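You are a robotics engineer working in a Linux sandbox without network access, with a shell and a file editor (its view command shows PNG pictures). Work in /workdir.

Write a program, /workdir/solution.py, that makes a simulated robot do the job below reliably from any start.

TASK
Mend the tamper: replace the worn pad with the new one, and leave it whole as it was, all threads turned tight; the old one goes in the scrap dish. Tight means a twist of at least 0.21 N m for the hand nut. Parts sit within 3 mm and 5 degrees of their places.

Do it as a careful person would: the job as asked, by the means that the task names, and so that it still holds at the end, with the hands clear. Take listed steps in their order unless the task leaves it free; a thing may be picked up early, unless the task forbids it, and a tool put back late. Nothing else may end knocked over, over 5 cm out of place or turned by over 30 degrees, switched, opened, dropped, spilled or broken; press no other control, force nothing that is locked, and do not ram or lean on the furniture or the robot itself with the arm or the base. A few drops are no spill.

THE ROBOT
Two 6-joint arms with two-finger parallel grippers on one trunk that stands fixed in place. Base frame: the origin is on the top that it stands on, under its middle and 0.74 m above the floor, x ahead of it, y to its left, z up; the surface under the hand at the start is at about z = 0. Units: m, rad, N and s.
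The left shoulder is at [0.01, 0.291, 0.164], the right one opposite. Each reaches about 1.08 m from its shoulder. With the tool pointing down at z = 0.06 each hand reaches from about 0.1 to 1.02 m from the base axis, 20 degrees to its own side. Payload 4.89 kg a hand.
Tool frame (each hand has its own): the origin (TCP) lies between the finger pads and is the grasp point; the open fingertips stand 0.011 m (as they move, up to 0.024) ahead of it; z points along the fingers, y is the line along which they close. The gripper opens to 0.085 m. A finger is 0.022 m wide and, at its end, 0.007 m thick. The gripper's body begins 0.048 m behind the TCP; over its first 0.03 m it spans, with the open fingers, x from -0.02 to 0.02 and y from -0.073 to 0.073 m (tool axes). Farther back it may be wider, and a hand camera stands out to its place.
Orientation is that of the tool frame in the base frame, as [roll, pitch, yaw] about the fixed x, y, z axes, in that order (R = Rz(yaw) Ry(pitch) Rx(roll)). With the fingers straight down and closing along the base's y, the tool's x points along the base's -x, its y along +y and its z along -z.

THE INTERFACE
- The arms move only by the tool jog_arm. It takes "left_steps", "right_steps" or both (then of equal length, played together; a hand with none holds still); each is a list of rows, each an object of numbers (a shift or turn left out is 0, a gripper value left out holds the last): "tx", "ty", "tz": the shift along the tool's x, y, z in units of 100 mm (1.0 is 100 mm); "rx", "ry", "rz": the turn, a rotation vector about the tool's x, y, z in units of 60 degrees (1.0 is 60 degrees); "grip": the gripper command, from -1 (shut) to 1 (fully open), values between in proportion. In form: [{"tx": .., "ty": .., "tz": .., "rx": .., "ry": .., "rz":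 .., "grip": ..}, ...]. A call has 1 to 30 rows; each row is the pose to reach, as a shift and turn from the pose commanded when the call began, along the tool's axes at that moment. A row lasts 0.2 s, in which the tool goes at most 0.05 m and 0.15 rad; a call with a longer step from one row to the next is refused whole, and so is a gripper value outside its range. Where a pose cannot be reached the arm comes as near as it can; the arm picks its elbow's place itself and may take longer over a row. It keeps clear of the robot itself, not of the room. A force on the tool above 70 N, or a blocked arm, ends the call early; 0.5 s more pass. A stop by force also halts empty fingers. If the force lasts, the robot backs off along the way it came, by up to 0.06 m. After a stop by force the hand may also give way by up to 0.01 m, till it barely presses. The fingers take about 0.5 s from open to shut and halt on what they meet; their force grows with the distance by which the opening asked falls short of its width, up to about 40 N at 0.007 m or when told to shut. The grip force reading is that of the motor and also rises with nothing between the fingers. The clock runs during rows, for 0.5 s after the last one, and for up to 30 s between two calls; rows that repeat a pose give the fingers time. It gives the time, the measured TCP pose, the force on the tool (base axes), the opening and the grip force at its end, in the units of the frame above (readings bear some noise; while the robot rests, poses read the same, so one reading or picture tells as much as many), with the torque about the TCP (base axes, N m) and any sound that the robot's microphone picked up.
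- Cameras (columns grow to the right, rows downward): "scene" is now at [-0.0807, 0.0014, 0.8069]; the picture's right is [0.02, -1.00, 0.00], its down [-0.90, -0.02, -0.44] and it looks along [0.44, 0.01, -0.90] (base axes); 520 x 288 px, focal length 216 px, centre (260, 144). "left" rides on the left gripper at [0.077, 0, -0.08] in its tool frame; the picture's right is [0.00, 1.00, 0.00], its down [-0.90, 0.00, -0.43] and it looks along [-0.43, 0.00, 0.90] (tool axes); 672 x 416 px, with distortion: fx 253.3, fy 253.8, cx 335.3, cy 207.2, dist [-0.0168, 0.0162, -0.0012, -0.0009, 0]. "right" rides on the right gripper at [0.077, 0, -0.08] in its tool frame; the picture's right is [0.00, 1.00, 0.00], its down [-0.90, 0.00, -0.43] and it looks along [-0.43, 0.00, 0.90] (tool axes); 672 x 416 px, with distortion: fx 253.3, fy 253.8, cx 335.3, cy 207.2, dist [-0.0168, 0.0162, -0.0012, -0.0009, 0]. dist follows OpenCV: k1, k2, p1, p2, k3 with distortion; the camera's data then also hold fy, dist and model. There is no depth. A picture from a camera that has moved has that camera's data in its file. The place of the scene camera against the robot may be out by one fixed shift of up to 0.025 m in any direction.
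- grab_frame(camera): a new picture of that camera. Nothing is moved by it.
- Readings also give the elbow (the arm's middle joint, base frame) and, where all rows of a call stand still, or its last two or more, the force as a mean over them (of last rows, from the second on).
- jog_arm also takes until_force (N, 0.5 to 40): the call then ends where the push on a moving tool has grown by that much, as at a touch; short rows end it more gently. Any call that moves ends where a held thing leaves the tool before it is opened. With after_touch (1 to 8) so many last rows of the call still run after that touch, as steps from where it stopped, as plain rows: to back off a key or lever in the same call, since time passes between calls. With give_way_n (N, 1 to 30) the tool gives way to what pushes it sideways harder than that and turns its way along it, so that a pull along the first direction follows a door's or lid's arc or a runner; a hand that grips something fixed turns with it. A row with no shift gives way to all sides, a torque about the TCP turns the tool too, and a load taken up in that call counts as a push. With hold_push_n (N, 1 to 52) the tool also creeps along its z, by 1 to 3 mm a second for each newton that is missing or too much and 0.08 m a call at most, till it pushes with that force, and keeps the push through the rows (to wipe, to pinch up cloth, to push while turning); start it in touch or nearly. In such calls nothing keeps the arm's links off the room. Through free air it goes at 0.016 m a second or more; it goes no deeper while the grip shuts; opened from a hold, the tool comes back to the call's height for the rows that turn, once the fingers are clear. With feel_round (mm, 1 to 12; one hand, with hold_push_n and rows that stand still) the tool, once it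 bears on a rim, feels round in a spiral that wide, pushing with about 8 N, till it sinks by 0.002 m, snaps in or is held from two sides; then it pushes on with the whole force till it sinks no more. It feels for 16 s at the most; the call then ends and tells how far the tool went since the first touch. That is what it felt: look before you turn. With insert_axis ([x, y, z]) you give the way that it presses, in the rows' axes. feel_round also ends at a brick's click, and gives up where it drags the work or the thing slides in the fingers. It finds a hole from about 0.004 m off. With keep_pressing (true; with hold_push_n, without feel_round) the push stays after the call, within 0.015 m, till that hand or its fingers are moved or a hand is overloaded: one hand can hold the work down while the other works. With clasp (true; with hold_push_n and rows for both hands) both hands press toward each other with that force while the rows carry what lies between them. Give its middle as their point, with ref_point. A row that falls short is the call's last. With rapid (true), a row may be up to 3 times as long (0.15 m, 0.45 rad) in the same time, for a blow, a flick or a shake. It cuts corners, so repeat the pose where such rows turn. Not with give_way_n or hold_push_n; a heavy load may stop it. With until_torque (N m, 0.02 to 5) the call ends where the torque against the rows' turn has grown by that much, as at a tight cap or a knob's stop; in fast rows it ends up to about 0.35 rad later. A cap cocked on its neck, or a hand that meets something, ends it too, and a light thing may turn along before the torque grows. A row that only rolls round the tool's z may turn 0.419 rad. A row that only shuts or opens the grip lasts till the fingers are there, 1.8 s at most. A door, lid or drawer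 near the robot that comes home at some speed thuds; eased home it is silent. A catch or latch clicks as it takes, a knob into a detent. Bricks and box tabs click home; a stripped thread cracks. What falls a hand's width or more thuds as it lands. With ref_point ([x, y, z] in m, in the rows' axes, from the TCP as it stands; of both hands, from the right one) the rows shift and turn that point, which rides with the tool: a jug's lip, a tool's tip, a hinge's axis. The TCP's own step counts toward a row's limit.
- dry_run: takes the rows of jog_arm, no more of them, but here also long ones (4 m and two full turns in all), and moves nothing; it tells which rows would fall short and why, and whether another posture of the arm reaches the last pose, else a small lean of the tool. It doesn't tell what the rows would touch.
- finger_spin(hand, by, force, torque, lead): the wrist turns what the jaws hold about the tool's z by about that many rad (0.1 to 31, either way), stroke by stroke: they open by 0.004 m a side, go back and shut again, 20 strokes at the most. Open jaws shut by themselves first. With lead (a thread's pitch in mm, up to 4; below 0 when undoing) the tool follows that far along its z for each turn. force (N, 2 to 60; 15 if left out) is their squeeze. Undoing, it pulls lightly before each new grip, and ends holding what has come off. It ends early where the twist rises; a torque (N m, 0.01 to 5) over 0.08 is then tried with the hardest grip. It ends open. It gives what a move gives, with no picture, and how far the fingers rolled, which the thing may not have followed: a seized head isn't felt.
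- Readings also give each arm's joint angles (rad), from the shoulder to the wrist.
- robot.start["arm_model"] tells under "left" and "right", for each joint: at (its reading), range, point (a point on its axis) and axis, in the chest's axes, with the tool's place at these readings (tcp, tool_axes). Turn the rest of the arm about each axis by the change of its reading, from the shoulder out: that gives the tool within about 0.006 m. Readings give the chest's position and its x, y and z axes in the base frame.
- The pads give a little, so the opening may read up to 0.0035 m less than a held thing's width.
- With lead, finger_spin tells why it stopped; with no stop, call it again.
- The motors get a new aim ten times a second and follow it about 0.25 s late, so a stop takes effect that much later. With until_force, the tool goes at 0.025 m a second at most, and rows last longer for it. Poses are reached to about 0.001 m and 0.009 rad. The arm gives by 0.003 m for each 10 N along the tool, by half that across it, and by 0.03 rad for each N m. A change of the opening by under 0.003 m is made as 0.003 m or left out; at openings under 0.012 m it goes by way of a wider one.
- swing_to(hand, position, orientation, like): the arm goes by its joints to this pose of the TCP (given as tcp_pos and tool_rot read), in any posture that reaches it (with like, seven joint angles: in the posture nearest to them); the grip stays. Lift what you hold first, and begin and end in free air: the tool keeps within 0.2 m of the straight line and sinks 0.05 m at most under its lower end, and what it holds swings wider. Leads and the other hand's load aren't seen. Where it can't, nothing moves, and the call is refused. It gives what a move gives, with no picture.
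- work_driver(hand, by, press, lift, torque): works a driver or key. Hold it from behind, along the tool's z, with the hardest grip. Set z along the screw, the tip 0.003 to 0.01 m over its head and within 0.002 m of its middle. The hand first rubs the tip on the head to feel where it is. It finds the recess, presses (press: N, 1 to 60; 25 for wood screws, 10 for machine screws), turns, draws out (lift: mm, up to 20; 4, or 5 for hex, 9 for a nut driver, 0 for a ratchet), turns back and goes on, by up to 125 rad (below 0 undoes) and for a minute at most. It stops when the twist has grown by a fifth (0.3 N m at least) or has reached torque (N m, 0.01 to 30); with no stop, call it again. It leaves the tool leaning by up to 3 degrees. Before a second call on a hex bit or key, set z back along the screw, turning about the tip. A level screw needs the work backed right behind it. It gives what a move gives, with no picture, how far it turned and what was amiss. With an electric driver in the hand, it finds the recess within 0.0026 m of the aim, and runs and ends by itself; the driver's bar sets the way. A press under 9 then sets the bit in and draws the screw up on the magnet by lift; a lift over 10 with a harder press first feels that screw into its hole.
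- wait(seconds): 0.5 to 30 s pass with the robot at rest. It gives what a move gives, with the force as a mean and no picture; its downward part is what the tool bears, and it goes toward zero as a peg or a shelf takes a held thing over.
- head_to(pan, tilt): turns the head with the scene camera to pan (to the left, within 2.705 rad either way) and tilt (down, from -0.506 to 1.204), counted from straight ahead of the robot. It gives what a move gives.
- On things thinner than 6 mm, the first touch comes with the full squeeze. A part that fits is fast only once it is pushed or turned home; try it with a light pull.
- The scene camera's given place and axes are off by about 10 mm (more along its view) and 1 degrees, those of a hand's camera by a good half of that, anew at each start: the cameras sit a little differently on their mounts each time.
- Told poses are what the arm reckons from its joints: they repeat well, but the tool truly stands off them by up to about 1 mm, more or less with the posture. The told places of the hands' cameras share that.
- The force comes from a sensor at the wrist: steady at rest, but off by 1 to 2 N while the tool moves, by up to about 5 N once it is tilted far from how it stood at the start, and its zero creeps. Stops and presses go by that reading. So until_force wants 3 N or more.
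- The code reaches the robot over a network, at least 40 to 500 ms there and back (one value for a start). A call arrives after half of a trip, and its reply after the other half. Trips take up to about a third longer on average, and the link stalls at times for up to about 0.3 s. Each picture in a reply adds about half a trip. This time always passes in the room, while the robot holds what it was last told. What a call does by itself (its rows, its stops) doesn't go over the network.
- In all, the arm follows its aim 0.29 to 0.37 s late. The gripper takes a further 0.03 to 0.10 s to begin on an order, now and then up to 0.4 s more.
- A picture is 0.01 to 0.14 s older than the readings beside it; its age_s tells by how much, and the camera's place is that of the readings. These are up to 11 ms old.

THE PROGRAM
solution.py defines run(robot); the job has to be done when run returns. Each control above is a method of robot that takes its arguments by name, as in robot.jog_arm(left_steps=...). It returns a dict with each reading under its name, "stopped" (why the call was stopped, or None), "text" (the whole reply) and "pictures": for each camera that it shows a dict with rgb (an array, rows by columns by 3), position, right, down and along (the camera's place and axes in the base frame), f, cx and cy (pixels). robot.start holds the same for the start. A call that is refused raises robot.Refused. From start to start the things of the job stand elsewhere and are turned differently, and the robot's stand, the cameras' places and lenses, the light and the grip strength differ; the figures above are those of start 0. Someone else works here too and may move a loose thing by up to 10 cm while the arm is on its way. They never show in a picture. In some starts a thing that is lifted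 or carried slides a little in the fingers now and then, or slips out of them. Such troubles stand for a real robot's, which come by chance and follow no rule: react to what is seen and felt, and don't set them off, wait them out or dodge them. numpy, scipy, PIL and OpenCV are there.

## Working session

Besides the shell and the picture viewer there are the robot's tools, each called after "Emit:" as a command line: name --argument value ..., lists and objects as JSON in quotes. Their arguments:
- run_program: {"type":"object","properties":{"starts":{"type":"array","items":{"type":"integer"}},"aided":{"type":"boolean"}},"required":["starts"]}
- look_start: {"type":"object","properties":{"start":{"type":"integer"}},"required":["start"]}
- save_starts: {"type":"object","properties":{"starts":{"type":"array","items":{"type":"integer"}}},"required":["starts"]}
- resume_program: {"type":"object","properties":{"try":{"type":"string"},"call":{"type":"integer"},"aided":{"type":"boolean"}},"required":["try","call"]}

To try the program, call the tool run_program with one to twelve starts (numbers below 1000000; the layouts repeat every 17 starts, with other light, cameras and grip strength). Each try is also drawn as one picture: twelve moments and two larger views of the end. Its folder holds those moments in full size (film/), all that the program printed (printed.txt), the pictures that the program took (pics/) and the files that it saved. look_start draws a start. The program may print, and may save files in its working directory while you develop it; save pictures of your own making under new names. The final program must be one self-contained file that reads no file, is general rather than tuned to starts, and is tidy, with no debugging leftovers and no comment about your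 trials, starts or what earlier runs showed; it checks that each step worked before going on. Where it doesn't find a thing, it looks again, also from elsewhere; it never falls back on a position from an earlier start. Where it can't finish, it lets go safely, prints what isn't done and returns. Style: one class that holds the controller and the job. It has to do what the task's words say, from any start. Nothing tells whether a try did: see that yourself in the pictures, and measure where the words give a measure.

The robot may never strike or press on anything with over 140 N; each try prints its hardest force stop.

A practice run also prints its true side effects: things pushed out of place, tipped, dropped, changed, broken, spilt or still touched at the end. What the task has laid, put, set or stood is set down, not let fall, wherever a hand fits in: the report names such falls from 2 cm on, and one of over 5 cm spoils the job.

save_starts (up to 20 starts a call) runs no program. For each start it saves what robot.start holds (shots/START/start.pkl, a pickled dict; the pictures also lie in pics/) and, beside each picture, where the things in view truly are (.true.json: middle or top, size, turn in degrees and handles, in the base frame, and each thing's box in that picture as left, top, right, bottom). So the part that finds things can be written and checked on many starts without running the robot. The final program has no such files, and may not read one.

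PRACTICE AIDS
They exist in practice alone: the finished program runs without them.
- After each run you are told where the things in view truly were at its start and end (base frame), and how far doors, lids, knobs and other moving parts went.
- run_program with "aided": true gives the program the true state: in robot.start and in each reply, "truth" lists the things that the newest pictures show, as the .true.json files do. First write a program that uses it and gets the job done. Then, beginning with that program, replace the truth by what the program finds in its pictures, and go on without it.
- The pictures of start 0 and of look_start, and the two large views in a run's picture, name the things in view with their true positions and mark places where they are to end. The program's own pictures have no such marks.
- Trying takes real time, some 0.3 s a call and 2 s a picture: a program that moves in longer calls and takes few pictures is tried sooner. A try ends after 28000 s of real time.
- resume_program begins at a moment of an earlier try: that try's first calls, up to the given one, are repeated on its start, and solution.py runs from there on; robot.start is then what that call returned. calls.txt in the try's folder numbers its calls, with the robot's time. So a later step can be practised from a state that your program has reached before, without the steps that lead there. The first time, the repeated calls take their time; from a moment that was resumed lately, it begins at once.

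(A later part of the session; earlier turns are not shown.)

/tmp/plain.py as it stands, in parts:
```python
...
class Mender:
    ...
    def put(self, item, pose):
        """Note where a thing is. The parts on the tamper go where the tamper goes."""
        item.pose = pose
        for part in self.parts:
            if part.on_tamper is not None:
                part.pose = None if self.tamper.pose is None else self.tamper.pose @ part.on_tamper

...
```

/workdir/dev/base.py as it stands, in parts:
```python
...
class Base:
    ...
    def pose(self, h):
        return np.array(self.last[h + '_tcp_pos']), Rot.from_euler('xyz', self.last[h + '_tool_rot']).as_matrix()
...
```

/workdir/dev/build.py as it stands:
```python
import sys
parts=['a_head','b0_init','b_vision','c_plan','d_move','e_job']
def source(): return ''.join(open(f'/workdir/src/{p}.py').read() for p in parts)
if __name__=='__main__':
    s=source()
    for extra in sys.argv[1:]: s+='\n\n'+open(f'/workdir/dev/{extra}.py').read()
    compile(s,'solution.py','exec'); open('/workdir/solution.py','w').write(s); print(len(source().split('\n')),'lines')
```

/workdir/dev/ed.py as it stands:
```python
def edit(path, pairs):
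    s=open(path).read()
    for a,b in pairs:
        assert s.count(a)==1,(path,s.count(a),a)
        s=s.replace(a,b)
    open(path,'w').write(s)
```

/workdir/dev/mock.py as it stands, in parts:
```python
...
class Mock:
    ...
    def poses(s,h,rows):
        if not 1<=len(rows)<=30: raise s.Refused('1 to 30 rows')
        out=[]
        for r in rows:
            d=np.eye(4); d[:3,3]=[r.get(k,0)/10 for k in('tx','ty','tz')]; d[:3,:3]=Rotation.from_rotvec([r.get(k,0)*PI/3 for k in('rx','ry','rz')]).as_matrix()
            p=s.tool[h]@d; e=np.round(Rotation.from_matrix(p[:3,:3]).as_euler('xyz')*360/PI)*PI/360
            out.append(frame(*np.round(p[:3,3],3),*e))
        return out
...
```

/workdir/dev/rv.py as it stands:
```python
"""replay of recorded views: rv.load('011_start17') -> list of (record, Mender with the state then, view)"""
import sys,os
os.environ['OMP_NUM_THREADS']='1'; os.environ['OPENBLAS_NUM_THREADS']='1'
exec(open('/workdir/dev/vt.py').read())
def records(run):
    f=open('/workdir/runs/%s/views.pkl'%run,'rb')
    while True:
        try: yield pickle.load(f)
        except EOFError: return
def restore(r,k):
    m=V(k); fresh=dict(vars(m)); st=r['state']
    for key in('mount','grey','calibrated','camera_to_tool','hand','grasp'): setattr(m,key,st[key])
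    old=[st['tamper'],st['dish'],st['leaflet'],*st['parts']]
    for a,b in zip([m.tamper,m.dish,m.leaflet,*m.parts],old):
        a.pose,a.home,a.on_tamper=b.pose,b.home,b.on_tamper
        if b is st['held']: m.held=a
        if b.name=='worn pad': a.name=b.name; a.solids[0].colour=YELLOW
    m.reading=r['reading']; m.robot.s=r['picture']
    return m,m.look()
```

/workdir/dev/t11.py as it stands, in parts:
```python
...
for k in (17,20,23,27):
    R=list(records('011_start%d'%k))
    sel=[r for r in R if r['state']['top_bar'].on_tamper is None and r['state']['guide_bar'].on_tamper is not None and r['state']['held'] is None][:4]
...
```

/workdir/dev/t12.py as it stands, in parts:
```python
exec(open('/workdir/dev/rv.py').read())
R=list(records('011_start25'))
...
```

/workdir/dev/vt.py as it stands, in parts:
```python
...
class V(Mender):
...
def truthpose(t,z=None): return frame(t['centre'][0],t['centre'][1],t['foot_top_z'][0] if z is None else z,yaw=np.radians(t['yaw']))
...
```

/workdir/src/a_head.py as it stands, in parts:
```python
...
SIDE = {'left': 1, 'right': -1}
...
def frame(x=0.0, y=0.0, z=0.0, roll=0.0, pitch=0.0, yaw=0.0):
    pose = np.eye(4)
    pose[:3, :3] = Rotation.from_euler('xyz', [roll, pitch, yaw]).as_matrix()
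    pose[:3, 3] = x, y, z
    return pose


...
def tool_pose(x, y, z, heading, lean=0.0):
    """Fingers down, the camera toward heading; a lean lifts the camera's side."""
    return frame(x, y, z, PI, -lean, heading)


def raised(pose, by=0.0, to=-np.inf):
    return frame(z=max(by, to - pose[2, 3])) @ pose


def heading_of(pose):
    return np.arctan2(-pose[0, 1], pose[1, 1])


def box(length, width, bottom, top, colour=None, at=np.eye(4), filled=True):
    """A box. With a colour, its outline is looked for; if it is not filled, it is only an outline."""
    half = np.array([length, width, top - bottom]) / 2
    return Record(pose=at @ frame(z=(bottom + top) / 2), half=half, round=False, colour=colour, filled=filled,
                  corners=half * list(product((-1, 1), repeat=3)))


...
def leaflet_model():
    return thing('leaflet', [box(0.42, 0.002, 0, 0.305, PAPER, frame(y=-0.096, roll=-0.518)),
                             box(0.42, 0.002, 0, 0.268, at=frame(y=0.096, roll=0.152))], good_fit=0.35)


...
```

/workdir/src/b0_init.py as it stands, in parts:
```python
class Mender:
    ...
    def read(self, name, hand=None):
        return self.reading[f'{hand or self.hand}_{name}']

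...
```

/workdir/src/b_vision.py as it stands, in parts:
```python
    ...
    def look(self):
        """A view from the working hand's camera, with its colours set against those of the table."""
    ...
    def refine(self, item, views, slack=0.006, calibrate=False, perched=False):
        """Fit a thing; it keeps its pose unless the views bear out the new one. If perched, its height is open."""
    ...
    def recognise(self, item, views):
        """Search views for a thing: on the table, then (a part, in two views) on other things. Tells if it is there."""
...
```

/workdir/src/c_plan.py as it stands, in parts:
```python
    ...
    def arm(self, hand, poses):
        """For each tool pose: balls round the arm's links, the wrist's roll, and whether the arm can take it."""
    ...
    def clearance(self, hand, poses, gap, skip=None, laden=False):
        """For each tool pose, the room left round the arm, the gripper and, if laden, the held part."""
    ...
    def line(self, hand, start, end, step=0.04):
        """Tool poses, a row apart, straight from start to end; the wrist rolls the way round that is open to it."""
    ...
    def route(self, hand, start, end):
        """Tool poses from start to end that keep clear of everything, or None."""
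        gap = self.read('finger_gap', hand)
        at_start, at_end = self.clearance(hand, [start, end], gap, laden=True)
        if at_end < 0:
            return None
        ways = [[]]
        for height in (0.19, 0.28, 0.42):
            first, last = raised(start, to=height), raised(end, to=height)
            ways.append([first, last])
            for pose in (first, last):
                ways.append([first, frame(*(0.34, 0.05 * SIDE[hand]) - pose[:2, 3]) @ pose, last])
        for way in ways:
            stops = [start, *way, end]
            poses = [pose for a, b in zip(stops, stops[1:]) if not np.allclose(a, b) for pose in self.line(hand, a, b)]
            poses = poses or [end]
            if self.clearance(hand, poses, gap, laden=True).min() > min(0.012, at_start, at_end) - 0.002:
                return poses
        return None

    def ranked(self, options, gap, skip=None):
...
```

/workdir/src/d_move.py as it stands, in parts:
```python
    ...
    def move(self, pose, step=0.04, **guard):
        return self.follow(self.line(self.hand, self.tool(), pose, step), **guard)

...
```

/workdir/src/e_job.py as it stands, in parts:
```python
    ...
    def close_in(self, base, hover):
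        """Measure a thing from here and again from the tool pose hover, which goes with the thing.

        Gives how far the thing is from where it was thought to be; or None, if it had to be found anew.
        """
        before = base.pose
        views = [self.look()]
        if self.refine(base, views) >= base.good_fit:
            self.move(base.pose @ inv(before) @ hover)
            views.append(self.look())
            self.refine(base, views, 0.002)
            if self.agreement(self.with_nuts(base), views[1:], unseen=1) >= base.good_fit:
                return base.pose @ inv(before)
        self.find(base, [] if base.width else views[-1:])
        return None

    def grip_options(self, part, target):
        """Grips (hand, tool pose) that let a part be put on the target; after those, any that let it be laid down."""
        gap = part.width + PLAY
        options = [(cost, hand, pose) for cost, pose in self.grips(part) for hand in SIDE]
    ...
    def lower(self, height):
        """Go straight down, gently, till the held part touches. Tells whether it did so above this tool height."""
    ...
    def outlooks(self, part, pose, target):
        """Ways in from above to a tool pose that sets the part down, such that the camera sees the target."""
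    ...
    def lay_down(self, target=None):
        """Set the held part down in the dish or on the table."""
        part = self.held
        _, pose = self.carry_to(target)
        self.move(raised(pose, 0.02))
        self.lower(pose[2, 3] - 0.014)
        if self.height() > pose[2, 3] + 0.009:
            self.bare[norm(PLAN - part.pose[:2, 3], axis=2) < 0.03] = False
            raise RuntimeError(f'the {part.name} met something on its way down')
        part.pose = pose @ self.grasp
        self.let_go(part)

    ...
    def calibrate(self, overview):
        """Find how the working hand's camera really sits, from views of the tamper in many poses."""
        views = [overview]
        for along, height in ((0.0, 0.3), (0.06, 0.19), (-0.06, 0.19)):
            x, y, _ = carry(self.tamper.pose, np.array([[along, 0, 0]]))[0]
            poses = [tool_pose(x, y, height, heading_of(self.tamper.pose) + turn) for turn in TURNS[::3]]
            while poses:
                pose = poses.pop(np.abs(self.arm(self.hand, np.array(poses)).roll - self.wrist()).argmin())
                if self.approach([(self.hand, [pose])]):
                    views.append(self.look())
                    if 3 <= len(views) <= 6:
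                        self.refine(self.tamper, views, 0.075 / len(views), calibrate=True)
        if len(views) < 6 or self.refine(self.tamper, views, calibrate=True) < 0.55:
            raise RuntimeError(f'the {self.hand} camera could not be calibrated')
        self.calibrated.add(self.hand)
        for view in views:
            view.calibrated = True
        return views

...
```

```bash
cd /workdir && cat > dev/t13.py <<'E'
exec(open('/workdir/dev/rv.py').read())
import time
variant=sys.argv[1]; rng=np.random.default_rng(1); t0=time.time()
for k in (17,18,20,22,23,24,25,26,27,29,30,32):
    R=[]
    for r in records('011_start%d'%k):
        if len(r['state']['calibrated'])==2: break
        R.append(r)
    tp=truthpose([t for t in R[0]['truth'] if 'plate' in t['name']][0]); out=[]
    for trial in range(2):
        m=V(k)
        for hand in SIDE:
            m.hand=hand; views=[]
            m.mount[hand][:]=frame(*rng.normal(0,.007,3),*rng.normal(0,.01,3))
            for r in R:
                if r['state']['hand']==hand:
                    m.reading=r['reading']; m.robot.s=r['picture']; views.append(m.look())
            if m.tamper.pose is None and not m.recognise(m.tamper,[views[0]]): out.append('NOTFOUND'); break
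            if variant=='a':
                for n in range(3,7): m.refine(m.tamper,views[:n],.075/n,calibrate=True)
            else:
                places=[m.tamper.pose[:2,3] for v in views[1:5] if m.recognise(m.tamper,[v])]
                if places: m.put(m.tamper,frame(*np.mean(places,0),yaw=heading_of(m.tamper.pose)))
                out.append('n%d'%len(places))
                if variant=='b':
                    for s in (.025,.012): m.refine(m.tamper,views[:6],s,calibrate=True)
                if variant=='c':
                    for s in (.025,.012): m.refine(m.tamper,views,s,calibrate=True)
            q=m.refine(m.tamper,views,calibrate=True)
            out.append('%.2f/%.1f'%(q,1000*norm(m.tamper.pose[:2,3]-tp[:2,3])))
        out.append('|')
    print(variant,k,*out,'%.0f'%(time.time()-t0),flush=True)
E
(python3 dev/t13.py a > /tmp/a.txt & python3 dev/t13.py c > /tmp/c.txt; wait); cat /tmp/a.txt /tmp/c.txt
```

```text
a 17 0.81/1.2 0.87/2.1 | 0.81/1.2 0.87/2.1 | 10
a 18 0.89/0.8 0.84/0.9 | 0.89/0.8 0.84/0.9 | 20
a 20 0.80/0.2 0.76/1.4 | 0.80/0.2 0.76/1.4 | 30
a 22 0.82/0.9 0.76/1.1 | 0.82/0.9 0.76/1.1 | 40
a 23 0.79/1.5 0.82/1.1 | 0.79/1.5 0.82/1.1 | 50
a 24 0.82/0.2 0.85/1.3 | 0.82/0.2 0.85/1.3 | 59
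a 25 0.90/0.3 0.90/0.3 | 0.90/0.3 0.90/0.3 | 69
a 26 0.90/0.7 0.84/1.9 | 0.90/0.7 0.84/1.9 | 79
a 27 0.79/1.2 0.78/1.0 | 0.79/1.2 0.78/1.0 | 89
a 29 0.80/0.9 0.84/0.6 | 0.80/0.9 0.84/0.6 | 98
a 30 0.76/0.7 0.83/1.7 | 0.77/0.7 0.83/1.7 | 109
a 32 0.86/1.0 0.87/0.6 | 0.86/1.0 0.87/0.5 | 119
c 17 n4 0.81/1.2 n4 0.87/2.1 | n4 0.81/1.2 n4 0.87/2.1 | 28
c 18 n4 0.89/0.8 n4 0.84/0.9 | n4 0.89/0.8 n4 0.84/0.9 | 57
c 20 n3 0.80/0.2 n4 0.76/1.4 | n3 0.80/0.2 n4 0.76/1.4 | 85
c 22 n4 0.82/0.9 n4 0.76/1.1 | n4 0.82/0.9 n4 0.76/1.1 | 115
c 23 n4 0.79/1.5 n4 0.82/1.1 | n4 0.79/1.5 n4 0.82/1.1 | 144
c 24 n3 0.82/0.2 n4 0.85/1.3 | n4 0.82/0.2 n4 0.85/1.3 | 169
c 25 n4 0.90/0.3 n4 0.90/0.3 | n3 0.90/0.3 n4 0.90/0.3 | 196
c 26 n4 0.90/0.7 n4 0.84/1.9 | n4 0.90/0.7 n4 0.84/1.9 | 225
c 27 n4 0.79/1.2 n3 0.78/1.0 | n3 0.79/1.2 n4 0.78/1.0 | 255
c 29 n4 0.80/0.9 n4 0.84/0.6 | n4 0.80/0.9 n3 0.84/0.6 | 283
c 30 n4 0.76/0.7 n4 0.83/1.7 | n4 0.76/0.7 n4 0.83/1.7 | 312
c 32 n4 0.86/1.0 n4 0.87/0.5 | n4 0.86/1.0 n4 0.87/0.5 | 339
```

```bash
cd /workdir && cat > /tmp/e.py <<'E'
exec(open('/workdir/dev/ed.py').read())
edit('/workdir/src/e_job.py',[("""        \"\"\"Find how the working hand's camera really sits, from views of the tamper in many poses.\"\"\"
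""","""        \"\"\"Find how the working hand's camera really sits, from views of the tamper from all sides.

        The camera's error turns with the hand, so it cancels in the mean of the places where the tamper seems to be.
        \"\"\"
"""),("""                    views.append(self.look())
                    if 3 <= len(views) <= 6:
                        self.refine(self.tamper, views, 0.075 / len(views), calibrate=True)
        if len(views) < 6 or self.refine(self.tamper, views, calibrate=True) < 0.55:
            raise RuntimeError(f'the {self.hand} camera could not be calibrated')
""","""                    views.append(self.look())
        places = [self.tamper.pose[:2, 3] for view in views[1:5] if self.recognise(self.tamper, [view])]
        if len(views) < 6 or not places:
            raise RuntimeError(f'the {self.hand} camera does not get enough views of the tamper')
        self.put(self.tamper, frame(*np.mean(places, 0), yaw=heading_of(self.tamper.pose)))
        for slack in (0.025, 0.012, 0.006):
            quality = self.refine(self.tamper, views, slack, calibrate=True)
        if quality < 0.55:
            raise RuntimeError(f'the {self.hand} camera could not be calibrated')
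""")])
E
python3 /tmp/e.py; python3 dev/mock.py 13 | cut -c1-300; grep -n "recognise\|calibrate=" /tmp/mock_13.log | head -20;  grep -n "bring(guide bar" /tmp/mock_10.log | head -3
```

```text
The tamper is mended.
LAYOUT 13 OK sim 934 s, 385 calls, 72 pics, real 38 s setbacks []
8:  10.3   recognise(tamper, [view]) -> True <0.2126 0.0465 0.0000 h-86.8 t0.0>
47:  62.7   recognise(tamper, [view]) -> True <0.2109 0.0490 0.0000 h-87.1 t0.0>
48:  62.7   recognise(tamper, [view]) -> True <0.1862 0.0450 0.0000 h-87.1 t0.0>
49:  62.7   recognise(tamper, [view]) -> True <0.1842 0.0698 -0.0000 h-87.2 t0.0>
50:  62.7   recognise(tamper, [view]) -> True <0.2069 0.0720 0.0000 h-87.1 t0.0>
51:  62.7   refine(tamper, [13], 0.025, calibrate=True) -> 0.9705 <0.1970 0.0590 0.0000 h-87.0 t0.0>
52:  62.7   refine(tamper, [13], 0.012, calibrate=True) -> 0.9696 <0.1970 0.0590 0.0000 h-87.0 t0.0>
53:  62.7   refine(tamper, [13], 0.006, calibrate=True) -> 0.9696 <0.1970 0.0590 0.0000 h-87.0 t0.0>
55:  62.7   recognise(leaflet, [view]) -> True <0.6638 0.0571 0.0005 h-89.0 t0.0>
98: 123.0   recognise(tamper, [view]) -> True <0.2072 0.0624 0.0000 h-87.2 t0.0>
99: 123.0   recognise(tamper, [view]) -> True <0.1941 0.0683 0.0000 h-87.2 t0.0>
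100: 123.0   recognise(tamper, [view]) -> True <0.1989 0.0487 0.0000 h-87.2 t0.0>
101: 123.0   recognise(tamper, [view]) -> True <0.1878 0.0566 0.0000 h-87.2 t0.0>
102: 123.0   refine(tamper, [13], 0.025, calibrate=True) -> 0.9597 <0.1970 0.0590 0.0000 h-87.0 t0.0>
103: 123.0   refine(tamper, [13], 0.012, calibrate=True) -> 0.9597 <0.1970 0.0590 0.0000 h-87.0 t0.0>
104: 123.0   refine(tamper, [13], 0.006, calibrate=True) -> 0.9597 <0.1970 0.0590 0.0000 h-87.0 t0.0>
107: 123.0   recognise(scrap dish, [view]) -> True <0.3920 -0.1100 0.0000 h-133.0 t0.0>
110: 123.0   recognise(new pad, [view]) -> True <0.3830 0.3621 0.0000 h-0.0 t0.0>
299: 422.9 bring(guide bar, None)
383: 523.1 bring(guide bar, tamper)
414: 549.4 bring(guide bar, tamper)
```

```bash
cd /workdir && sed -i 's/frame(\*np.mean(places, 0), yaw/frame(*np.median(places, 0), yaw/; s/so it cancels in the mean of the places where the tamper seems to be\./so the tamper is amid the places where it seems to be./' src/e_job.py && sed -n '299,330p;383,430p' /tmp/mock_10.log | cut -c1-200
```

```text
 422.9 bring(guide bar, None)
 422.9  reach_for(guide bar, None)
 422.9   approach(<generator object Mender)
 422.9    in_reach([10]) -> True
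 426.0   .. -> [<0.3890 0.1620 0.2400 h100.0 t0.0> <0.3890 0.1620 0.0775 h100.0 t0.0>] right <0.3890 0.1620 0.2400 h100.0 t0.0> F [0, 0, 0.0] T 0 g 0.039999999999999994
 427.5   set_gap(0.048) -> None right <0.3890 0.1620 0.2400 h100.0 t0.0> F [0, 0, 0.0] T 0 g 0.048
 427.5   refine(tamper, [view]) -> 0.9 <0.3890 0.1619 0.0000 h-80.0 t0.0>
 429.3   move(<0.3890 0.1619 0.1615 h100.0 t0.0>) -> False right <0.3890 0.1620 0.1610 h100.0 t0.0> F [0, 0, 0.0] T 0 g 0.048
 429.3   refine(tamper, [view view], 0.002) -> 0.9455 <0.3890 0.1619 0.0000 h-80.0 t0.0>
 430.9   settle(<0.3890 0.1619 0.1615 h100.0 t0.0>) -> None right <0.3890 0.1620 0.1610 h100.0 t0.0> F [0, 0, 0.0] T 0 g 0.048
 433.7   rise(-0.0835, 0.01, until_force=8) -> False right <0.3890 0.1620 0.0770 h100.0 t0.0> F [0, 0, 0.0] T 0 g 0.048
 435.2  set_gap(0) -> None right <0.3890 0.1620 0.0770 h100.0 t0.0> F [0, 0, 0.0] T 0 g 0.03
 435.2  lift(guide bar)
 438.0   rise(0.0845, 0.01, until_force=15) -> False right <0.3890 0.1620 0.1610 h100.0 t0.0> F [0, 0, 0.0] T 0 g 0.03
 438.0  lay_down(None)
 438.0   carry_to(None)
 438.0    approach(<generator object Mender)
 438.0     in_reach([20]) -> True
 443.1    .. -> [<0.5480 -0.2399 0.0850 h70.0 t0.0> <0.5480 -0.2399 0.0250 h70.0 t0.0>] right <0.5480 -0.2400 0.0850 h70.0 t0.0> F [0, 0, 0.0] T 0 g 0.03
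 444.5   move(<0.5480 -0.2399 0.0450 h70.0 t0.0>) -> False right <0.5480 -0.2400 0.0450 h70.0 t0.0> F [0, 0, 0.0] T 0 g 0.03
 447.5   rise(-0.034, 0.002, until_force=5) -> True right <0.5480 -0.2400 0.0240 h70.0 t0.0> F [0, 0, 5.0] T 0 g 0.03
 449.0   set_gap(0.048) -> None right <0.5480 -0.2400 0.0240 h70.0 t0.0> F [0, 0, 0.0] T 0 g 0.048
 450.4   rise(0.06) -> False right <0.5480 -0.2400 0.0840 h70.0 t0.0> F [0, 0, 0.0] T 0 g 0.048
 450.4 worn_pad()
 450.4  approach(<generator object Mender)
 450.4   in_reach([14]) -> True
 454.5  .. -> [<0.4678 0.1758 0.2600 h90.0 t0.0>] right <0.4680 0.1760 0.2600 h90.0 t0.0> F [0, 0, 0.0] T 0 g 0.048
 454.5 bring(worn pad, scrap dish)
 454.5  reach_for(worn pad, scrap dish)
 454.5   approach(<generator object Mender)
 454.5    in_reach([4]) -> True
 456.8   .. -> [<0.3939 0.1344 0.2400 h70.0 t0.0> <0.3939 0.1344 0.0697 h70.0 t0.0>] right <0.3940 0.1340 0.2400 h70.0 t0.0> F [0, 0, 0.0] T 0 g 0.048
 523.1 bring(guide bar, tamper)
 523.1  reach_for(guide bar, tamper)
 523.1   approach(<generator object Mender)
 523.1    in_reach([12]) -> True
 526.6   .. -> [<0.5480 -0.2400 0.2400 h70.0 t0.0> <0.5480 -0.2400 0.0255 h70.0 t0.0>] right <0.5480 -0.2400 0.2400 h70.0 t0.0> F [0, 0, 0.0] T 0 g 0.032
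 528.1   set_gap(0.048) -> None right <0.5480 -0.2400 0.2400 h70.0 t0.0> F [0, 0, 0.0] T 0 g 0.048
 528.1   refine(guide bar, [view]) -> 0.9671 <0.5480 -0.2401 0.0000 h-110.0 t0.0>
 530.3   move(<0.5480 -0.2401 0.0855 h70.0 t0.0>) -> False right <0.5480 -0.2400 0.0850 h70.0 t0.0> F [0, 0, 0.0] T 0 g 0.048
 530.3   refine(guide bar, [view view], 0.002) -> 0.986 <0.5480 -0.2400 -0.0000 h-110.0 t0.0>
 531.9   settle(<0.5480 -0.2400 0.0855 h70.0 t0.0>) -> None right <0.5480 -0.2400 0.0850 h70.0 t0.0> F [0, 0, 0.0] T 0 g 0.048
 534.1   rise(-0.0595, 0.01, until_force=8) -> False right <0.5480 -0.2400 0.0250 h70.0 t0.0> F [0, 0, 0.0] T 0 g 0.048
 535.6  set_gap(0) -> None right <0.5480 -0.2400 0.0250 h70.0 t0.0> F [0, 0, 0.0] T 0 g 0.03
 535.6  lift(guide bar)
 537.8   rise(0.06, 0.01, until_force=15) -> False right <0.5480 -0.2400 0.0850 h70.0 t0.0> F [0, 0, 0.0] T 0 g 0.03
 537.8  put_on()
 537.8   carry_to(tamper)
 537.8    approach(<generator object Mender)
 537.8    .. -> None right <0.5480 -0.2400 0.0850 h70.0 t0.0> F [0, 0, 0.0] T 0 g 0.03
 537.8    !! carry_to(tamper) RuntimeError('no way to set the guide bar down')
 537.8 recover()
 537.8  lift(guide bar)
 540.4   rise(0.0765, 0.01, until_force=15) -> False right <0.5480 -0.2400 0.1610 h70.0 t0.0> F [0, 0, 0.0] T 0 g 0.03
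 540.4  lay_down()
 540.4   carry_to(None)
 540.4    approach(<generator object Mender)
 540.4     in_reach([4]) -> True
 542.3    .. -> [<0.5480 -0.1920 0.0850 h70.0 t0.0> <0.5480 -0.1920 0.0250 h70.0 t0.0>] right <0.5480 -0.1920 0.0850 h70.0 t0.0> F [0, 0, 0.0] T 0 g 0.03
 543.5   move(<0.5480 -0.1920 0.0450 h70.0 t0.0>) -> False right <0.5480 -0.1920 0.0450 h70.0 t0.0> F [0, 0, 0.0] T 0 g 0.03
 546.5   rise(-0.034, 0.002, until_force=5) -> True right <0.5480 -0.1920 0.0240 h70.0 t0.0> F [0, 0, 5.0] T 0 g 0.03
 548.0   set_gap(0.048) -> None right <0.5480 -0.1920 0.0240 h70.0 t0.0> F [0, 0, 0.0] T 0 g 0.048
 549.4   rise(0.06) -> False right <0.5480 -0.1920 0.0840 h70.0 t0.0> F [0, 0, 0.0] T 0 g 0.048
 549.4 bring(guide bar, tamper)
 549.4  reach_for(guide bar, tamper)
 549.4   approach(<generator object Mender)
 549.4    in_reach([5]) -> True
 551.5   .. -> [<0.5480 -0.1920 0.2400 h70.0 t0.0> <0.5480 -0.1920 0.0255 h70.0 t0.0>] right <0.5480 -0.1920 0.2400 h70.0 t0.0> F [0, 0, 0.0] T 0 g 0.048
 553.0   set_gap(0.048) -> None right <0.5480 -0.1920 0.2400 h70.0 t0.0> F [0, 0, 0.0] T 0 g 0.048
 553.0   refine(guide bar, [view]) -> 0.9671 <0.5480 -0.1921 0.0000 h-110.0 t0.0>
 555.2   move(<0.5480 -0.1921 0.0855 h70.0 t0.0>) -> False right <0.5480 -0.1920 0.0850 h70.0 t0.0> F [0, 0, 0.0] T 0 g 0.048
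 555.2   refine(guide bar, [view view], 0.002) -> 0.986 <0.5480 -0.1920 0.0000 h-110.0 t0.0>
 556.8   settle(<0.5480 -0.1920 0.0855 h70.0 t0.0>) -> None right <0.5480 -0.1920 0.0850 h70.0 t0.0> F [0, 0, 0.0] T 0 g 0.048
 559.0   rise(-0.0595, 0.01, until_force=8) -> False right <0.5480 -0.1920 0.0250 h70.0 t0.0> F [0, 0, 0.0] T 0 g 0.048
 560.5  set_gap(0) -> None right <0.5480 -0.1920 0.0250 h70.0 t0.0> F [0, 0, 0.0] T 0 g 0.03
 560.5  lift(guide bar)
 562.7   rise(0.06, 0.01, until_force=15) -> False right <0.5480 -0.1920 0.0850 h70.0 t0.0> F [0, 0, 0.0] T 0 g 0.03
 562.7  put_on()
 562.7   carry_to(tamper)
 562.7    approach(<generator object Mender)
```

```bash
cd /workdir && cat > /tmp/m10.py <<'E'
import sys
sys.argv=['x']
__name__='m'
exec(open('/workdir/dev/mock.py').read())
m=Mock(10,0); w=m.w
print(w.leaflet.pose[:3,3],np.degrees(heading_of(w.leaflet.pose)))
for p in (w.top_bar,*w.nuts,*w.spacers): p.on_tamper=None; p.pose=None
g=w.guide_bar; w.hand='right'; w.held=g
pose=tool_pose(.389,.162,.0775,np.radians(100)); w.grasp=inv(pose)@g.pose
for way in w.outlooks(g,pose,w.tamper):
    print([tuple(np.round(p[:3,3],3)) for p in way]); print(w.clearance('right',way,.03,laden=True), w.clearance('right',way,.03), w.arm('right',np.array(way)).roll)
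    s=tool_pose(.548,-.24,.085,np.radians(70)); print(w.arm('right',s[None]).roll,w.clearance('right',[s],.03,laden=True))
    for h in (.19,.28,.42):
        st=[s,raised(s,to=h),raised(way[0],to=h),way[0]]
        P=[p for a,b in zip(st,st[1:]) for p in w.line('right',a,b)]
        print(np.round(w.clearance('right',P,.03,laden=True),3))
E
python3 /tmp/m10.py
```

```text
[0.592 0.122 0.   ] -95.0
[(np.float64(0.482), np.float64(0.209), np.float64(0.24)), (np.float64(0.487), np.float64(0.179), np.float64(0.191)), (np.float64(0.389), np.float64(0.162), np.float64(0.161)), (np.float64(0.389), np.float64(0.162), np.float64(0.078))]
[ 0.07        0.04975801  0.009      -0.0175    ] [0.07       0.07       0.06522377 0.01619233] [2.19897042 2.16553908 2.25193634 2.25193634]
[2.01408152] [0.0471158]
[ 0.042  0.027  0.014 -0.014 -0.006  0.009  0.024  0.036  0.046  0.055
  0.062  0.067  0.07   0.07   0.07   0.07 ]
[0.04  0.023 0.01  0.008 0.018 0.022 0.035 0.047 0.06  0.07  0.07  0.07
 0.07  0.07  0.07  0.07  0.07  0.07  0.07 ]
[ 0.041  0.025  0.012  0.007  0.015  0.03   0.057  0.07   0.07   0.07
  0.07   0.07   0.07   0.07   0.07   0.07   0.07   0.07   0.07   0.07
 -1.     0.07   0.07   0.07   0.07   0.07 ]
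[(np.float64(0.285), np.float64(0.174), np.float64(0.24)), (np.float64(0.291), np.float64(0.145), np.float64(0.191)), (np.float64(0.389), np.float64(0.162), np.float64(0.161)), (np.float64(0.389), np.float64(0.162), np.float64(0.078))]
[ 0.07    0.07    0.009  -0.0175] [0.07       0.07       0.06522377 0.01619233] [2.39341376 2.35924221 2.25193634 2.25193634]
[2.01408152] [0.0471158]
[ 0.042  0.027  0.014 -0.009  0.018  0.044  0.07   0.07   0.063  0.064
  0.07   0.07   0.07   0.07   0.07   0.07   0.07 ]
[0.04  0.023 0.01  0.008 0.018 0.034 0.059 0.07  0.07  0.07  0.07  0.07
 0.07  0.07  0.07  0.07  0.07  0.07  0.07  0.07 ]
[0.041 0.025 0.012 0.007 0.015 0.03  0.057 0.07  0.07  0.07  0.07  0.07
 0.07  0.07  0.07  0.07  0.07  0.07  0.07  0.07  0.07  0.07  0.07  0.07
 0.07  0.07  0.07 ]
```

```bash
cd /workdir && cat > /tmp/e.py <<'E'
exec(open('/workdir/dev/ed.py').read())
edit('/workdir/src/c_plan.py',[("""        for way in ways:
            stops = [start, *way, end]
""","""        best, most = None, 0.004
        for way in ways:
            stops = [start, *way, end]
"""),("""            if self.clearance(hand, poses, gap, laden=True).min() > min(0.012, at_start, at_end) - 0.002:
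                return poses
        return None
""","""            room = self.clearance(hand, poses, gap, laden=True).min()
            if room > min(0.012, at_start, at_end) - 0.002:
                return poses
            if room > most:
                best, most = poses, room
        return best
""")])
edit('/workdir/src/a_head.py',[("""                             box(0.42, 0.002, 0, 0.268, at=frame(y=0.096, roll=0.152))], good_fit=0.35)
""","""                             box(0.42, 0.002, 0, 0.268, at=frame(y=0.096, roll=0.152)),
                             box(0.42, 0.19, 0, 0.001)], good_fit=0.35)
""")])
E
python3 /tmp/e.py; (timeout 560 python3 dev/mock.py 10,0,1,2,3,4,5,6,7 1 & timeout 560 python3 dev/mock.py 8,9,11,12,13,14,15,16 1; wait) 2>&1 | grep -v "is mended" | cut -c1-300
```

```text
LAYOUT 8 OK sim 973 s, 428 calls, 72 pics, real 37 s setbacks []
LAYOUT 10 OK sim 930 s, 386 calls, 72 pics, real 37 s setbacks []
LAYOUT 0 OK sim 928 s, 385 calls, 69 pics, real 33 s setbacks []
LAYOUT 9 OK sim 1001 s, 440 calls, 71 pics, real 34 s setbacks []
LAYOUT 11 OK sim 928 s, 386 calls, 70 pics, real 35 s setbacks []
LAYOUT 1 OK sim 929 s, 387 calls, 72 pics, real 37 s setbacks []
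LAYOUT 2 OK sim 947 s, 389 calls, 72 pics, real 38 s setbacks []
LAYOUT 12 OK sim 945 s, 388 calls, 72 pics, real 39 s setbacks []
LAYOUT 13 OK sim 938 s, 386 calls, 72 pics, real 43 s setbacks []
LAYOUT 3 OK sim 940 s, 387 calls, 72 pics, real 43 s setbacks []
LAYOUT 4 OK sim 929 s, 384 calls, 69 pics, real 39 s setbacks []
LAYOUT 14 OK sim 935 s, 391 calls, 72 pics, real 41 s setbacks []
LAYOUT 15 OK sim 907 s, 381 calls, 67 pics, real 37 s setbacks []
LAYOUT 5 OK sim 933 s, 387 calls, 72 pics, real 41 s setbacks []
LAYOUT 16 OK sim 929 s, 386 calls, 72 pics, real 38 s setbacks []
LAYOUT 6 OK sim 942 s, 386 calls, 72 pics, real 39 s setbacks []
LAYOUT 7 OK sim 918 s, 381 calls, 67 pics, real 36 s setbacks []
```

```bash
cd /workdir && (timeout 570 python3 dev/mock.py 0,1,2,3,4,5,6,7 2 msl > /tmp/ma.txt 2>&1 & timeout 570 python3 dev/mock.py 8,9,10,11,12,13,14,15 2 msl > /tmp/mb.txt 2>&1; wait); cat /tmp/ma.txt /tmp/mb.txt | grep -v "is mended" | cut -c1-420
```

```text
   [mock 38] moved scrap dish [ 0.055 -0.082]
   [mock 82] moved new pad [-0.037 -0.058]
   [mock 91] moved new pad [ 0.039 -0.09 ]
   [mock 108] moved new pad [-0.001 -0.055]
   [mock 124] moved new pad [-0.031  0.027]
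   [mock 429] moved top bar [-0.038 -0.061]
   [mock 455] moved guide bar [-0.026 -0.089]
   [mock 514] slip new pad 0.157
   [mock 514] lands [0.239 0.033 0.022] 1.0
   [mock 553] HIT tamper
   [mock 555] FALL new pad 0.031
   [mock 570] HIT tamper
Stopped: the new pad sticks. Not done: fit the new pad, build the tamper up.
LAYOUT 0 ['new pad', 'guide bar', 'spacer', 'spacer', 'top bar', 'hand nut', 'hand nut', 'loose nut', 'loose nut', 'HIT tamper', 'FALL new pad 0.031', 'HIT tamper'] sim 647 s, 274 calls, 64 pics, real 41 s setbacks ['514 the new pad slipped out of the fingers', '528 the fingers did not close on the new pad', '554 the new pad sticks', '571 the new pad sticks', '588 the new pad sticks', '604 the new pad sticks', '621 t
   [mock 1] moved new pad [ 0.033 -0.034]
   [mock 5] moved scrap dish [-0.014 -0.029]
   [mock 17] moved new pad [0.064 0.045]
   [mock 243] moved scrap dish [0.062 0.037]
   [mock 347] HIT scrap dish
   [mock 502] slide worn pad
   [mock 522] moved guide bar [ 0.033 -0.061]
   [mock 535] moved new pad [-0.076 -0.032]
   [mock 657] moved top bar [-0.03   0.023]
   [mock 887] slide hand nut
   [mock 900] felt 0 0
   [mock 930] slip hand nut 0.155
   [mock 930] lands [0.256 0.181 0.03 ] 0.0
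   [mock 962] moved hand nut [0.053 0.084]
   [mock 972] moved hand nut [ 0.033 -0.05 ]
   [mock 983] moved hand nut [ 0.033 -0.009]
   [mock 1008] HIT tamper
   [mock 1031] moved hand nut [ 0.05  -0.031]
   [mock 1061] HIT tamper
   [mock 1180] moved hand nut [0.004 0.04 ]
   [mock 1189] moved hand nut [0.014 0.089]
   [mock 1221] HIT tamper
Stopped: the fingers did not close on the hand nut. Not done: build the tamper up.
LAYOUT 1 ['hand nut', 'loose nut', 'HIT scrap dish', 'HIT tamper', 'HIT tamper', 'HIT tamper'] sim 1229 s, 493 calls, 148 pics, real 346 s setbacks ['348 the hand nut met something on its way down', '927 the hand nut does not go home', '931 the hand nut slipped out of the fingers', '955 no way to grip the hand nut', '1008 the fingers did not close on the hand nut', '1061 the fingers did not close on the hand nut', '1
   [mock 9] moved new pad [0.065 0.009]
   [mock 41] moved scrap dish [ 0.056 -0.082]
   [mock 92] moved new pad [ 0.039 -0.042]
   [mock 94] moved new pad [-0.078 -0.016]
   [mock 96] moved new pad [-0.052  0.071]
   [mock 107] moved scrap dish [-0.043 -0.064]
   [mock 116] moved new pad [-0.035 -0.068]
   [mock 238] slide hand nut
   [mock 249] moved hand nut [ 0.036 -0.026]
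   [mock 357] lands [ 0.167 -0.148  0.   ] 1.0
   [mock 358] HIT hand nut
   [mock 413] moved hand nut [-0.075  0.05 ]
   [mock 544] moved new pad [-0.049  0.051]
   [mock 551] moved new pad [0.036 0.019]
   [mock 634] slip guide bar 0.023
   [mock 636] HIT guide bar
   [mock 723] slide spacer
   [mock 735] felt 0 -2
   [mock 790] slide hand nut
   [mock 804] felt 3 2
LAYOUT 2 ['HIT hand nut', 'HIT guide bar'] sim 1074 s, 435 calls, 89 pics, real 48 s setbacks ['358 the hand nut slipped out of the fingers', '636 the guide bar slipped out of the fingers']
   [mock 5] moved scrap dish [-0.082 -0.027]
   [mock 34] moved new pad [0.003 0.043]
   [mock 52] moved new pad [0.053 0.042]
   [mock 65] moved new pad [-0.052  0.049]
   [mock 82] moved new pad [ 0.055 -0.049]
   [mock 84] moved new pad [0.03 0.03]
   [mock 229] HIT new pad
   [mock 232] FALL hand nut 0.028
   [mock 233] HIT new pad
Stopped: the fingers met something on their way to the hand nut. Not done: take the tamper apart, put the worn pad in the scrap dish, fit the new pad, build the tamper up.
LAYOUT 3 ['new pad', 'hand nut', 'loose nut', 'worn not in dish', 'HIT new pad', 'FALL hand nut 0.028', 'HIT new pad'] sim 324 s, 127 calls, 40 pics, real 25 s setbacks ['230 the hand nut met something on its way down', '231 the hand nut sticks', '252 the fingers met something on their way to the hand nut', '265 the fingers met something on their way to the hand nut', '277 the fingers met something on their way to th
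   [mock 22] moved new pad [0.057 0.069]
   [mock 28] moved scrap dish [-0.009 -0.034]
   [mock 52] moved new pad [0.078 0.013]
   [mock 519] slide new pad
   [mock 532] felt -2 0
   [mock 681] slide hand nut
LAYOUT 4 OK sim 947 s, 390 calls, 73 pics, real 38 s setbacks []
   [mock 339] slide hand nut
   [mock 435] slide guide bar
   [mock 462] slide worn pad
   [mock 484] moved spacer [ 0.093 -0.007]
   [mock 548] slip guide bar 0.047
   [mock 566] slide guide bar
   [mock 602] slide spacer
   [mock 615] felt 0 2
   [mock 627] moved spacer [0.039 0.032]
   [mock 651] slip spacer 0.148
   [mock 676] slide spacer
LAYOUT 5 OK sim 995 s, 415 calls, 81 pics, real 42 s setbacks ['550 the guide bar slipped out of the fingers', '651 the spacer slipped out of the fingers']
   [mock 20] moved new pad [-0.028 -0.09 ]
   [mock 28] moved new pad [-0.043 -0.045]
   [mock 58] moved new pad [0.056 0.082]
   [mock 113] moved new pad [0.046 0.032]
   [mock 114] moved new pad [0.059 0.07 ]
   [mock 131] moved new pad [0.045 0.002]
   [mock 29] moved scrap dish [-0.004 -0.055]
   [mock 50] moved new pad [ 0.054 -0.048]
   [mock 69] moved scrap dish [ 0.065 -0.003]
   [mock 82] moved new pad [-0.018 -0.053]
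   [mock 102] moved new pad [-0.019  0.084]
   [mock 104] moved scrap dish [-0.039  0.017]
   [mock 512] moved new pad [-0.019  0.037]
   [mock 520] moved guide bar [0.047 0.006]
   [mock 521] moved guide bar [-0.078 -0.032]
   [mock 567] slide new pad
   [mock 586] felt -1 0
   [mock 622] slip guide bar 0.062
   [mock 686] slip spacer 0.05
   [mock 686] HIT tamper
   [mock 713] slip spacer 0.031
   [mock 713] HIT tamper
   [mock 718] moved hand nut [-0.016  0.039]
   [mock 736] slip spacer 0.07
   [mock 738] HIT tamper
LAYOUT 8 ['HIT tamper', 'HIT tamper', 'HIT tamper'] sim 1142 s, 497 calls, 98 pics, real 49 s setbacks ['626 the guide bar slipped out of the fingers', '686 the spacer slipped out of the fingers', '713 the spacer slipped out of the fingers', '738 the spacer slipped out of the fingers']
   [mock 392] slide hand nut
   [mock 565] HIT new pad
   [mock 571] moved top bar [ 0.052 -0.072]
   [mock 660] slip spacer 0.11
   [mock 760] slide top bar
LAYOUT 9 ['HIT new pad'] sim 1067 s, 469 calls, 81 pics, real 45 s setbacks ['565 the new pad slipped out of the fingers', '660 the spacer slipped out of the fingers']
   [mock 99] moved new pad [ 0.04  -0.026]
   [mock 122] moved new pad [0.038 0.051]
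   [mock 126] moved new pad [-0.026 -0.023]
   [mock 352] moved hand nut [-0.062  0.023]
   [mock 494] moved new pad [-0.056  0.01 ]
   [mock 561] slide guide bar
   [mock 570] felt 0 2
   [mock 631] slide spacer
   [mock 701] slip hand nut 0.08
   [mock 701] lands [ 0.348 -0.03   0.017] -1.0
   [mock 711] moved hand nut [0.046 0.002]
   [mock 769] moved hand nut [ 0.05  -0.066]
   [mock 792] moved hand nut [-0.045 -0.029]
   [mock 828] moved hand nut [-0.049  0.057]
   [mock 930] moved hand nut [-0.045  0.027]
Stopped: no way to grip the hand nut. Not done: build the tamper up.
LAYOUT 10 ['hand nut', 'hand nut', 'loose nut', 'loose nut'] sim 945 s, 388 calls, 138 pics, real 127 s setbacks ['705 the hand nut slipped out of the fingers', '744 no way to grip the hand nut', '777 no way to grip the hand nut', '809 no way to grip the hand nut', '841 no way to grip the hand nut', '873 no way to grip the hand nut', '905 no way to grip the hand nut', '937 no way to grip the hand nut']
   [mock 77] moved new pad [-0.08   0.023]
   [mock 89] moved new pad [0.029 0.008]
   [mock 235] moved hand nut [-0.056  0.02 ]
   [mock 353] moved hand nut [0.031 0.022]
   [mock 365] slide top bar
   [mock 405] moved hand nut [-0.059  0.043]
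   [mock 438] slide guide bar
   [mock 465] slide worn pad
   [mock 490] moved spacer [-0.01  -0.052]
   [mock 495] moved hand nut [-0.013  0.049]
   [mock 546] moved guide bar [0.022 0.064]
   [mock 590] moved top bar [-0.034 -0.031]
   [mock 617] HIT tamper
   [mock 635] slip spacer 0.148
   [mock 651] slide spacer
   [mock 658] slip spacer 0.063
   [mock 660] HIT tamper
   [mock 753] moved top bar [0.014 0.05 ]
   [mock 817] slip hand nut 0.186
   [mock 817] lands [ 0.171 -0.044  0.   ] 1.0
   [mock 817] moved hand nut [-0.025 -0.024]
LAYOUT 11 ['HIT tamper', 'HIT tamper'] sim 1123 s, 471 calls, 104 pics, real 55 s setbacks ['617 the spacer slipped out of the fingers', '636 the spacer slipped out of the fingers', '660 the spacer slipped out of the fingers', '675 the spacer slipped out of the fingers', '819 the hand nut slipped out of the fingers']
   [mock 7] moved scrap dish [-0.073  0.038]
   [mock 21] moved scrap dish [0.024 0.022]
   [mock 29] moved scrap dish [0.047 0.038]
   [mock 50] moved scrap dish [-0.028 -0.055]
   [mock 62] moved scrap dish [-0.041  0.003]
   [mock 77] moved scrap dish [ 0.039 -0.022]
   [mock 90] moved scrap dish [0.002 0.045]
   [mock 244] moved hand nut [ 0.025 -0.057]
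   [mock 473] slide worn pad
   [mock 526] moved top bar [-0.015 -0.068]
   [mock 538] slip guide bar 0.05
   [mock 538] lands [ 0.222 -0.081  0.   ] 1.0
   [mock 628] moved spacer [-0.068 -0.03 ]
   [mock 655] slide spacer
   [mock 671] moved top bar [ 0.02  -0.028]
   [mock 707] moved hand nut [-0.043  0.031]
   [mock 891] moved hand nut [-0.007  0.055]
   [mock 925] slip hand nut 0.026
LAYOUT 12 OK sim 1079 s, 447 calls, 96 pics, real 63 s setbacks ['539 the guide bar slipped out of the fingers', '736 no way to set the hand nut down', '925 the hand nut slipped out of the fingers']
   [mock 17] moved scrap dish [ 0.051 -0.063]
   [mock 66] moved new pad [0.053 0.001]
   [mock 78] moved scrap dish [ 0.025 -0.042]
   [mock 91] moved scrap dish [-0.044 -0.022]
   [mock 241] moved hand nut [0.055 0.013]
   [mock 245] moved scrap dish [-0.025 -0.018]
   [mock 355] moved hand nut [0.07  0.013]
   [mock 443] HIT hand nut
   [mock 560] slip new pad 0.058
   [mock 563] HIT new pad
   [mock 591] slide new pad
   [mock 608] felt -1 0
   [mock 642] slide guide bar
   [mock 648] felt 0 2
   [mock 664] moved spacer [0.052 0.063]
   [mock 724] slip spacer 0.056
   [mock 725] HIT tamper
   [mock 750] slip spacer 0.048
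   [mock 750] HIT tamper
   [mock 965] moved hand nut [-0.011  0.044]
LAYOUT 13 ['HIT hand nut', 'HIT new pad', 'HIT tamper', 'HIT tamper'] sim 1108 s, 464 calls, 99 pics, real 47 s setbacks ['444 the guide bar met something on its way down', '563 the new pad slipped out of the fingers', '725 the spacer slipped out of the fingers', '750 the spacer slipped out of the fingers']
   [mock 22] moved new pad [-0.034 -0.016]
   [mock 94] moved new pad [0.042 0.012]
   [mock 375] slide top bar
   [mock 469] moved top bar [0.038 0.018]
   [mock 521] slip new pad 0.078
   [mock 580] slide guide bar
LAYOUT 14 OK sim 979 s, 409 calls, 79 pics, real 40 s setbacks ['522 the new pad slipped out of the fingers']
   [mock 40] moved scrap dish [ 0.033 -0.022]
   [mock 84] moved scrap dish [0.058 0.032]
   [mock 325] HIT scrap dish
   [mock 336] slip hand nut 0.083
   [mock 336] lands [ 0.347 -0.219  0.021] -1.0
   [mock 352] moved hand nut [-0.063  0.067]
   [mock 374] slip hand nut 0.129
   [mock 374] lands [0.35  0.246 0.   ] 1.0
   [mock 397] moved hand nut [ 0.07  -0.013]
   [mock 415] slip hand nut 0.164
   [mock 415] lands [0.368 0.246 0.015] 0.0
/workdir/dev/mock.py:58: RuntimeWarning: invalid value encountered in arccos
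  if p.pose[2,2]<.95: return resting(p,np.arccos(p.pose[2,2]))[2,3] if p.round else 0,None
   [mock 464] LEFT ON TOP hand nut
   [mock 559] slip guide bar 0.06
   [mock 559] lands [0.189 0.073 0.   ] 1.0
   [mock 588] moved top bar [-0.062 -0.048]
   [mock 652] slip new pad 0.042
   [mock 653] HIT new pad
   [mock 825] moved top bar [0.049 0.012]
   [mock 871] moved hand nut [ 0.051 -0.035]
   [mock 874] moved hand nut [0.073 0.022]
   [mock 905] slip hand nut 0.051
   [mock 905] lands [0.352 0.261 0.   ] 1.0
   [mock 920] moved hand nut [-0.06   0.023]
```

```bash
cd /workdir && cat > /tmp/e.py <<'E'
exec(open('/workdir/dev/ed.py').read())
edit('/workdir/src/e_job.py',[("""        self.move(raised(pose, 0.02))
        self.lower(pose[2, 3] - 0.014)
""","""        self.lower(pose[2, 3] - 0.014)
""")])
E
python3 /tmp/e.py; grep -n "slipped" /tmp/mock_10.log | head -2; awk '$1>=700 && $1<=780' /tmp/mock_10.log | cut -c1-180 | head -60
```

```text
559: 704.5     !! approach(<generator object Mender) RuntimeError('the hand nut slipped out of the fingers')
 704.5     !! approach(<generator object Mender) RuntimeError('the hand nut slipped out of the fingers')
 704.5 recover()
 706.0  set_gap(0.04) -> None right <0.4120 0.0290 0.2400 h-160.0 t0.0> F [0, 0, 0.0] T 0 g 0.04
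 707.2  rise(0, 0.01, until_force=30) -> False right <0.4120 0.0290 0.2400 h-160.0 t0.0> F [0, 0, 0.0] T 0 g 0.04
 707.2 bring(hand nut, tamper)
 707.2  reach_for(hand nut, tamper)
 707.2   approach(<generator object Mender)
 707.2    in_reach([45]) -> True
 718.1   .. -> [<0.4125 0.0291 0.2400 h-110.0 t0.0> <0.4125 0.0291 0.1360 h-110.0 t0.0>] right <0.4120 0.0290 0.2400 h-110.0 t0.0> F [0, 0, 0.0] T 0 g 0.04
 719.6   set_gap(0.048) -> None right <0.4120 0.0290 0.2400 h-110.0 t0.0> F [0, 0, 0.0] T 0 g 0.048
 719.6   refine(tamper, [view]) -> 0.2571 <0.3890 0.1620 0.0000 h-80.0 t0.0>
 719.6   find(tamper, [view])
 719.6    recognise(tamper, [view]) -> False <0.3890 0.1620 0.0000 h-80.0 t0.0>
 719.6    approach(<generator object Mender)
 719.6     in_reach([4]) -> True
 722.1    .. -> [<0.4678 0.1759 0.2600 h-90.0 t0.0>] right <0.4680 0.1760 0.2600 h-90.0 t0.0> F [0, 0, 0.0] T 0 g 0.048
 722.1    approach(<generator object Mender)
 722.1     in_reach([5]) -> True
 724.8    .. -> [<0.3102 0.1481 0.2600 h-60.0 t0.0>] right <0.3100 0.1480 0.2600 h-60.0 t0.0> F [0, 0, 0.0] T 0 g 0.048
 724.8    recognise(tamper, [view view]) -> True <0.3890 0.1620 0.0000 h-80.0 t0.0>
 724.8   find(tamper, [view]) -> None <0.3890 0.1620 0.0000 h-80.0 t0.0>
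 724.8   approach(<generator object Mender)
 724.8    in_reach([8]) -> True
 727.9   .. -> [<0.4125 0.0291 0.2400 h-110.0 t0.0> <0.4125 0.0291 0.1360 h-110.0 t0.0>] right <0.4120 0.0290 0.2400 h-110.0 t0.0> F [0, 0, 0.0] T 0 g 0.048
 729.4   set_gap(0.048) -> None right <0.4120 0.0290 0.2400 h-110.0 t0.0> F [0, 0, 0.0] T 0 g 0.048
 729.4   refine(tamper, [view]) -> 0.2571 <0.3890 0.1620 0.0000 h-80.0 t0.0>
 729.4   find(tamper, [view])
 729.4    recognise(tamper, [view]) -> False <0.3890 0.1620 0.0000 h-80.0 t0.0>
 729.4    approach(<generator object Mender)
 729.4     in_reach([4]) -> True
 731.9    .. -> [<0.4678 0.1759 0.2600 h-90.0 t0.0>] right <0.4680 0.1760 0.2600 h-90.0 t0.0> F [0, 0, 0.0] T 0 g 0.048
 731.9    approach(<generator object Mender)
 731.9     in_reach([5]) -> True
 734.6    .. -> [<0.3102 0.1481 0.2600 h-60.0 t0.0>] right <0.3100 0.1480 0.2600 h-60.0 t0.0> F [0, 0, 0.0] T 0 g 0.048
 734.6    recognise(tamper, [view view]) -> True <0.3890 0.1620 0.0000 h-80.0 t0.0>
 734.6   find(tamper, [view]) -> None <0.3890 0.1620 0.0000 h-80.0 t0.0>
 734.6   approach(<generator object Mender)
 734.6    in_reach([8]) -> True
 737.7   .. -> [<0.4124 0.0291 0.2400 h-110.0 t0.0> <0.4124 0.0291 0.1360 h-110.0 t0.0>] right <0.4120 0.0290 0.2400 h-110.0 t0.0> F [0, 0, 0.0] T 0 g 0.048
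 739.2   set_gap(0.048) -> None right <0.4120 0.0290 0.2400 h-110.0 t0.0> F [0, 0, 0.0] T 0 g 0.048
 739.2   refine(tamper, [view]) -> 0.2572 <0.3890 0.1620 0.0000 h-80.0 t0.0>
 739.2   find(tamper, [view])
 739.2    recognise(tamper, [view]) -> False <0.3890 0.1620 0.0000 h-80.0 t0.0>
 739.2    approach(<generator object Mender)
 739.2     in_reach([4]) -> True
 741.7    .. -> [<0.4678 0.1759 0.2600 h-90.0 t0.0>] right <0.4680 0.1760 0.2600 h-90.0 t0.0> F [0, 0, 0.0] T 0 g 0.048
 741.7    approach(<generator object Mender)
 741.7     in_reach([5]) -> True
 744.4    .. -> [<0.3102 0.1481 0.2600 h-60.0 t0.0>] right <0.3100 0.1480 0.2600 h-60.0 t0.0> F [0, 0, 0.0] T 0 g 0.048
 744.4    recognise(tamper, [view view]) -> True <0.3890 0.1620 -0.0000 h-80.0 t0.0>
 744.4   find(tamper, [view]) -> None <0.3890 0.1620 -0.0000 h-80.0 t0.0>
 744.4   !! reach_for(hand nut, tamper) RuntimeError('no way to grip the hand nut')
 744.4 recover()
 746.3  set_gap(0.048) -> None right <0.3100 0.1480 0.2600 h-60.0 t0.0> F [0, 0, 0.0] T 0 g 0.048
 747.5  rise(0, 0.01, until_force=30) -> False right <0.3100 0.1480 0.2600 h-60.0 t0.0> F [0, 0, 0.0] T 0 g 0.048
 747.5 bring(hand nut, tamper)
 747.5  reach_for(hand nut, tamper)
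 747.5   approach(<generator object Mender)
 747.5    in_reach([8]) -> True
 750.2   .. -> [<0.4124 0.0291 0.2400 h-110.0 t0.0> <0.4124 0.0291 0.1360 h-110.0 t0.0>] right <0.4120 0.0290 0.2400 h-110.0 t0.0> F [0, 0, 0.0] T 0 g 0.048
```

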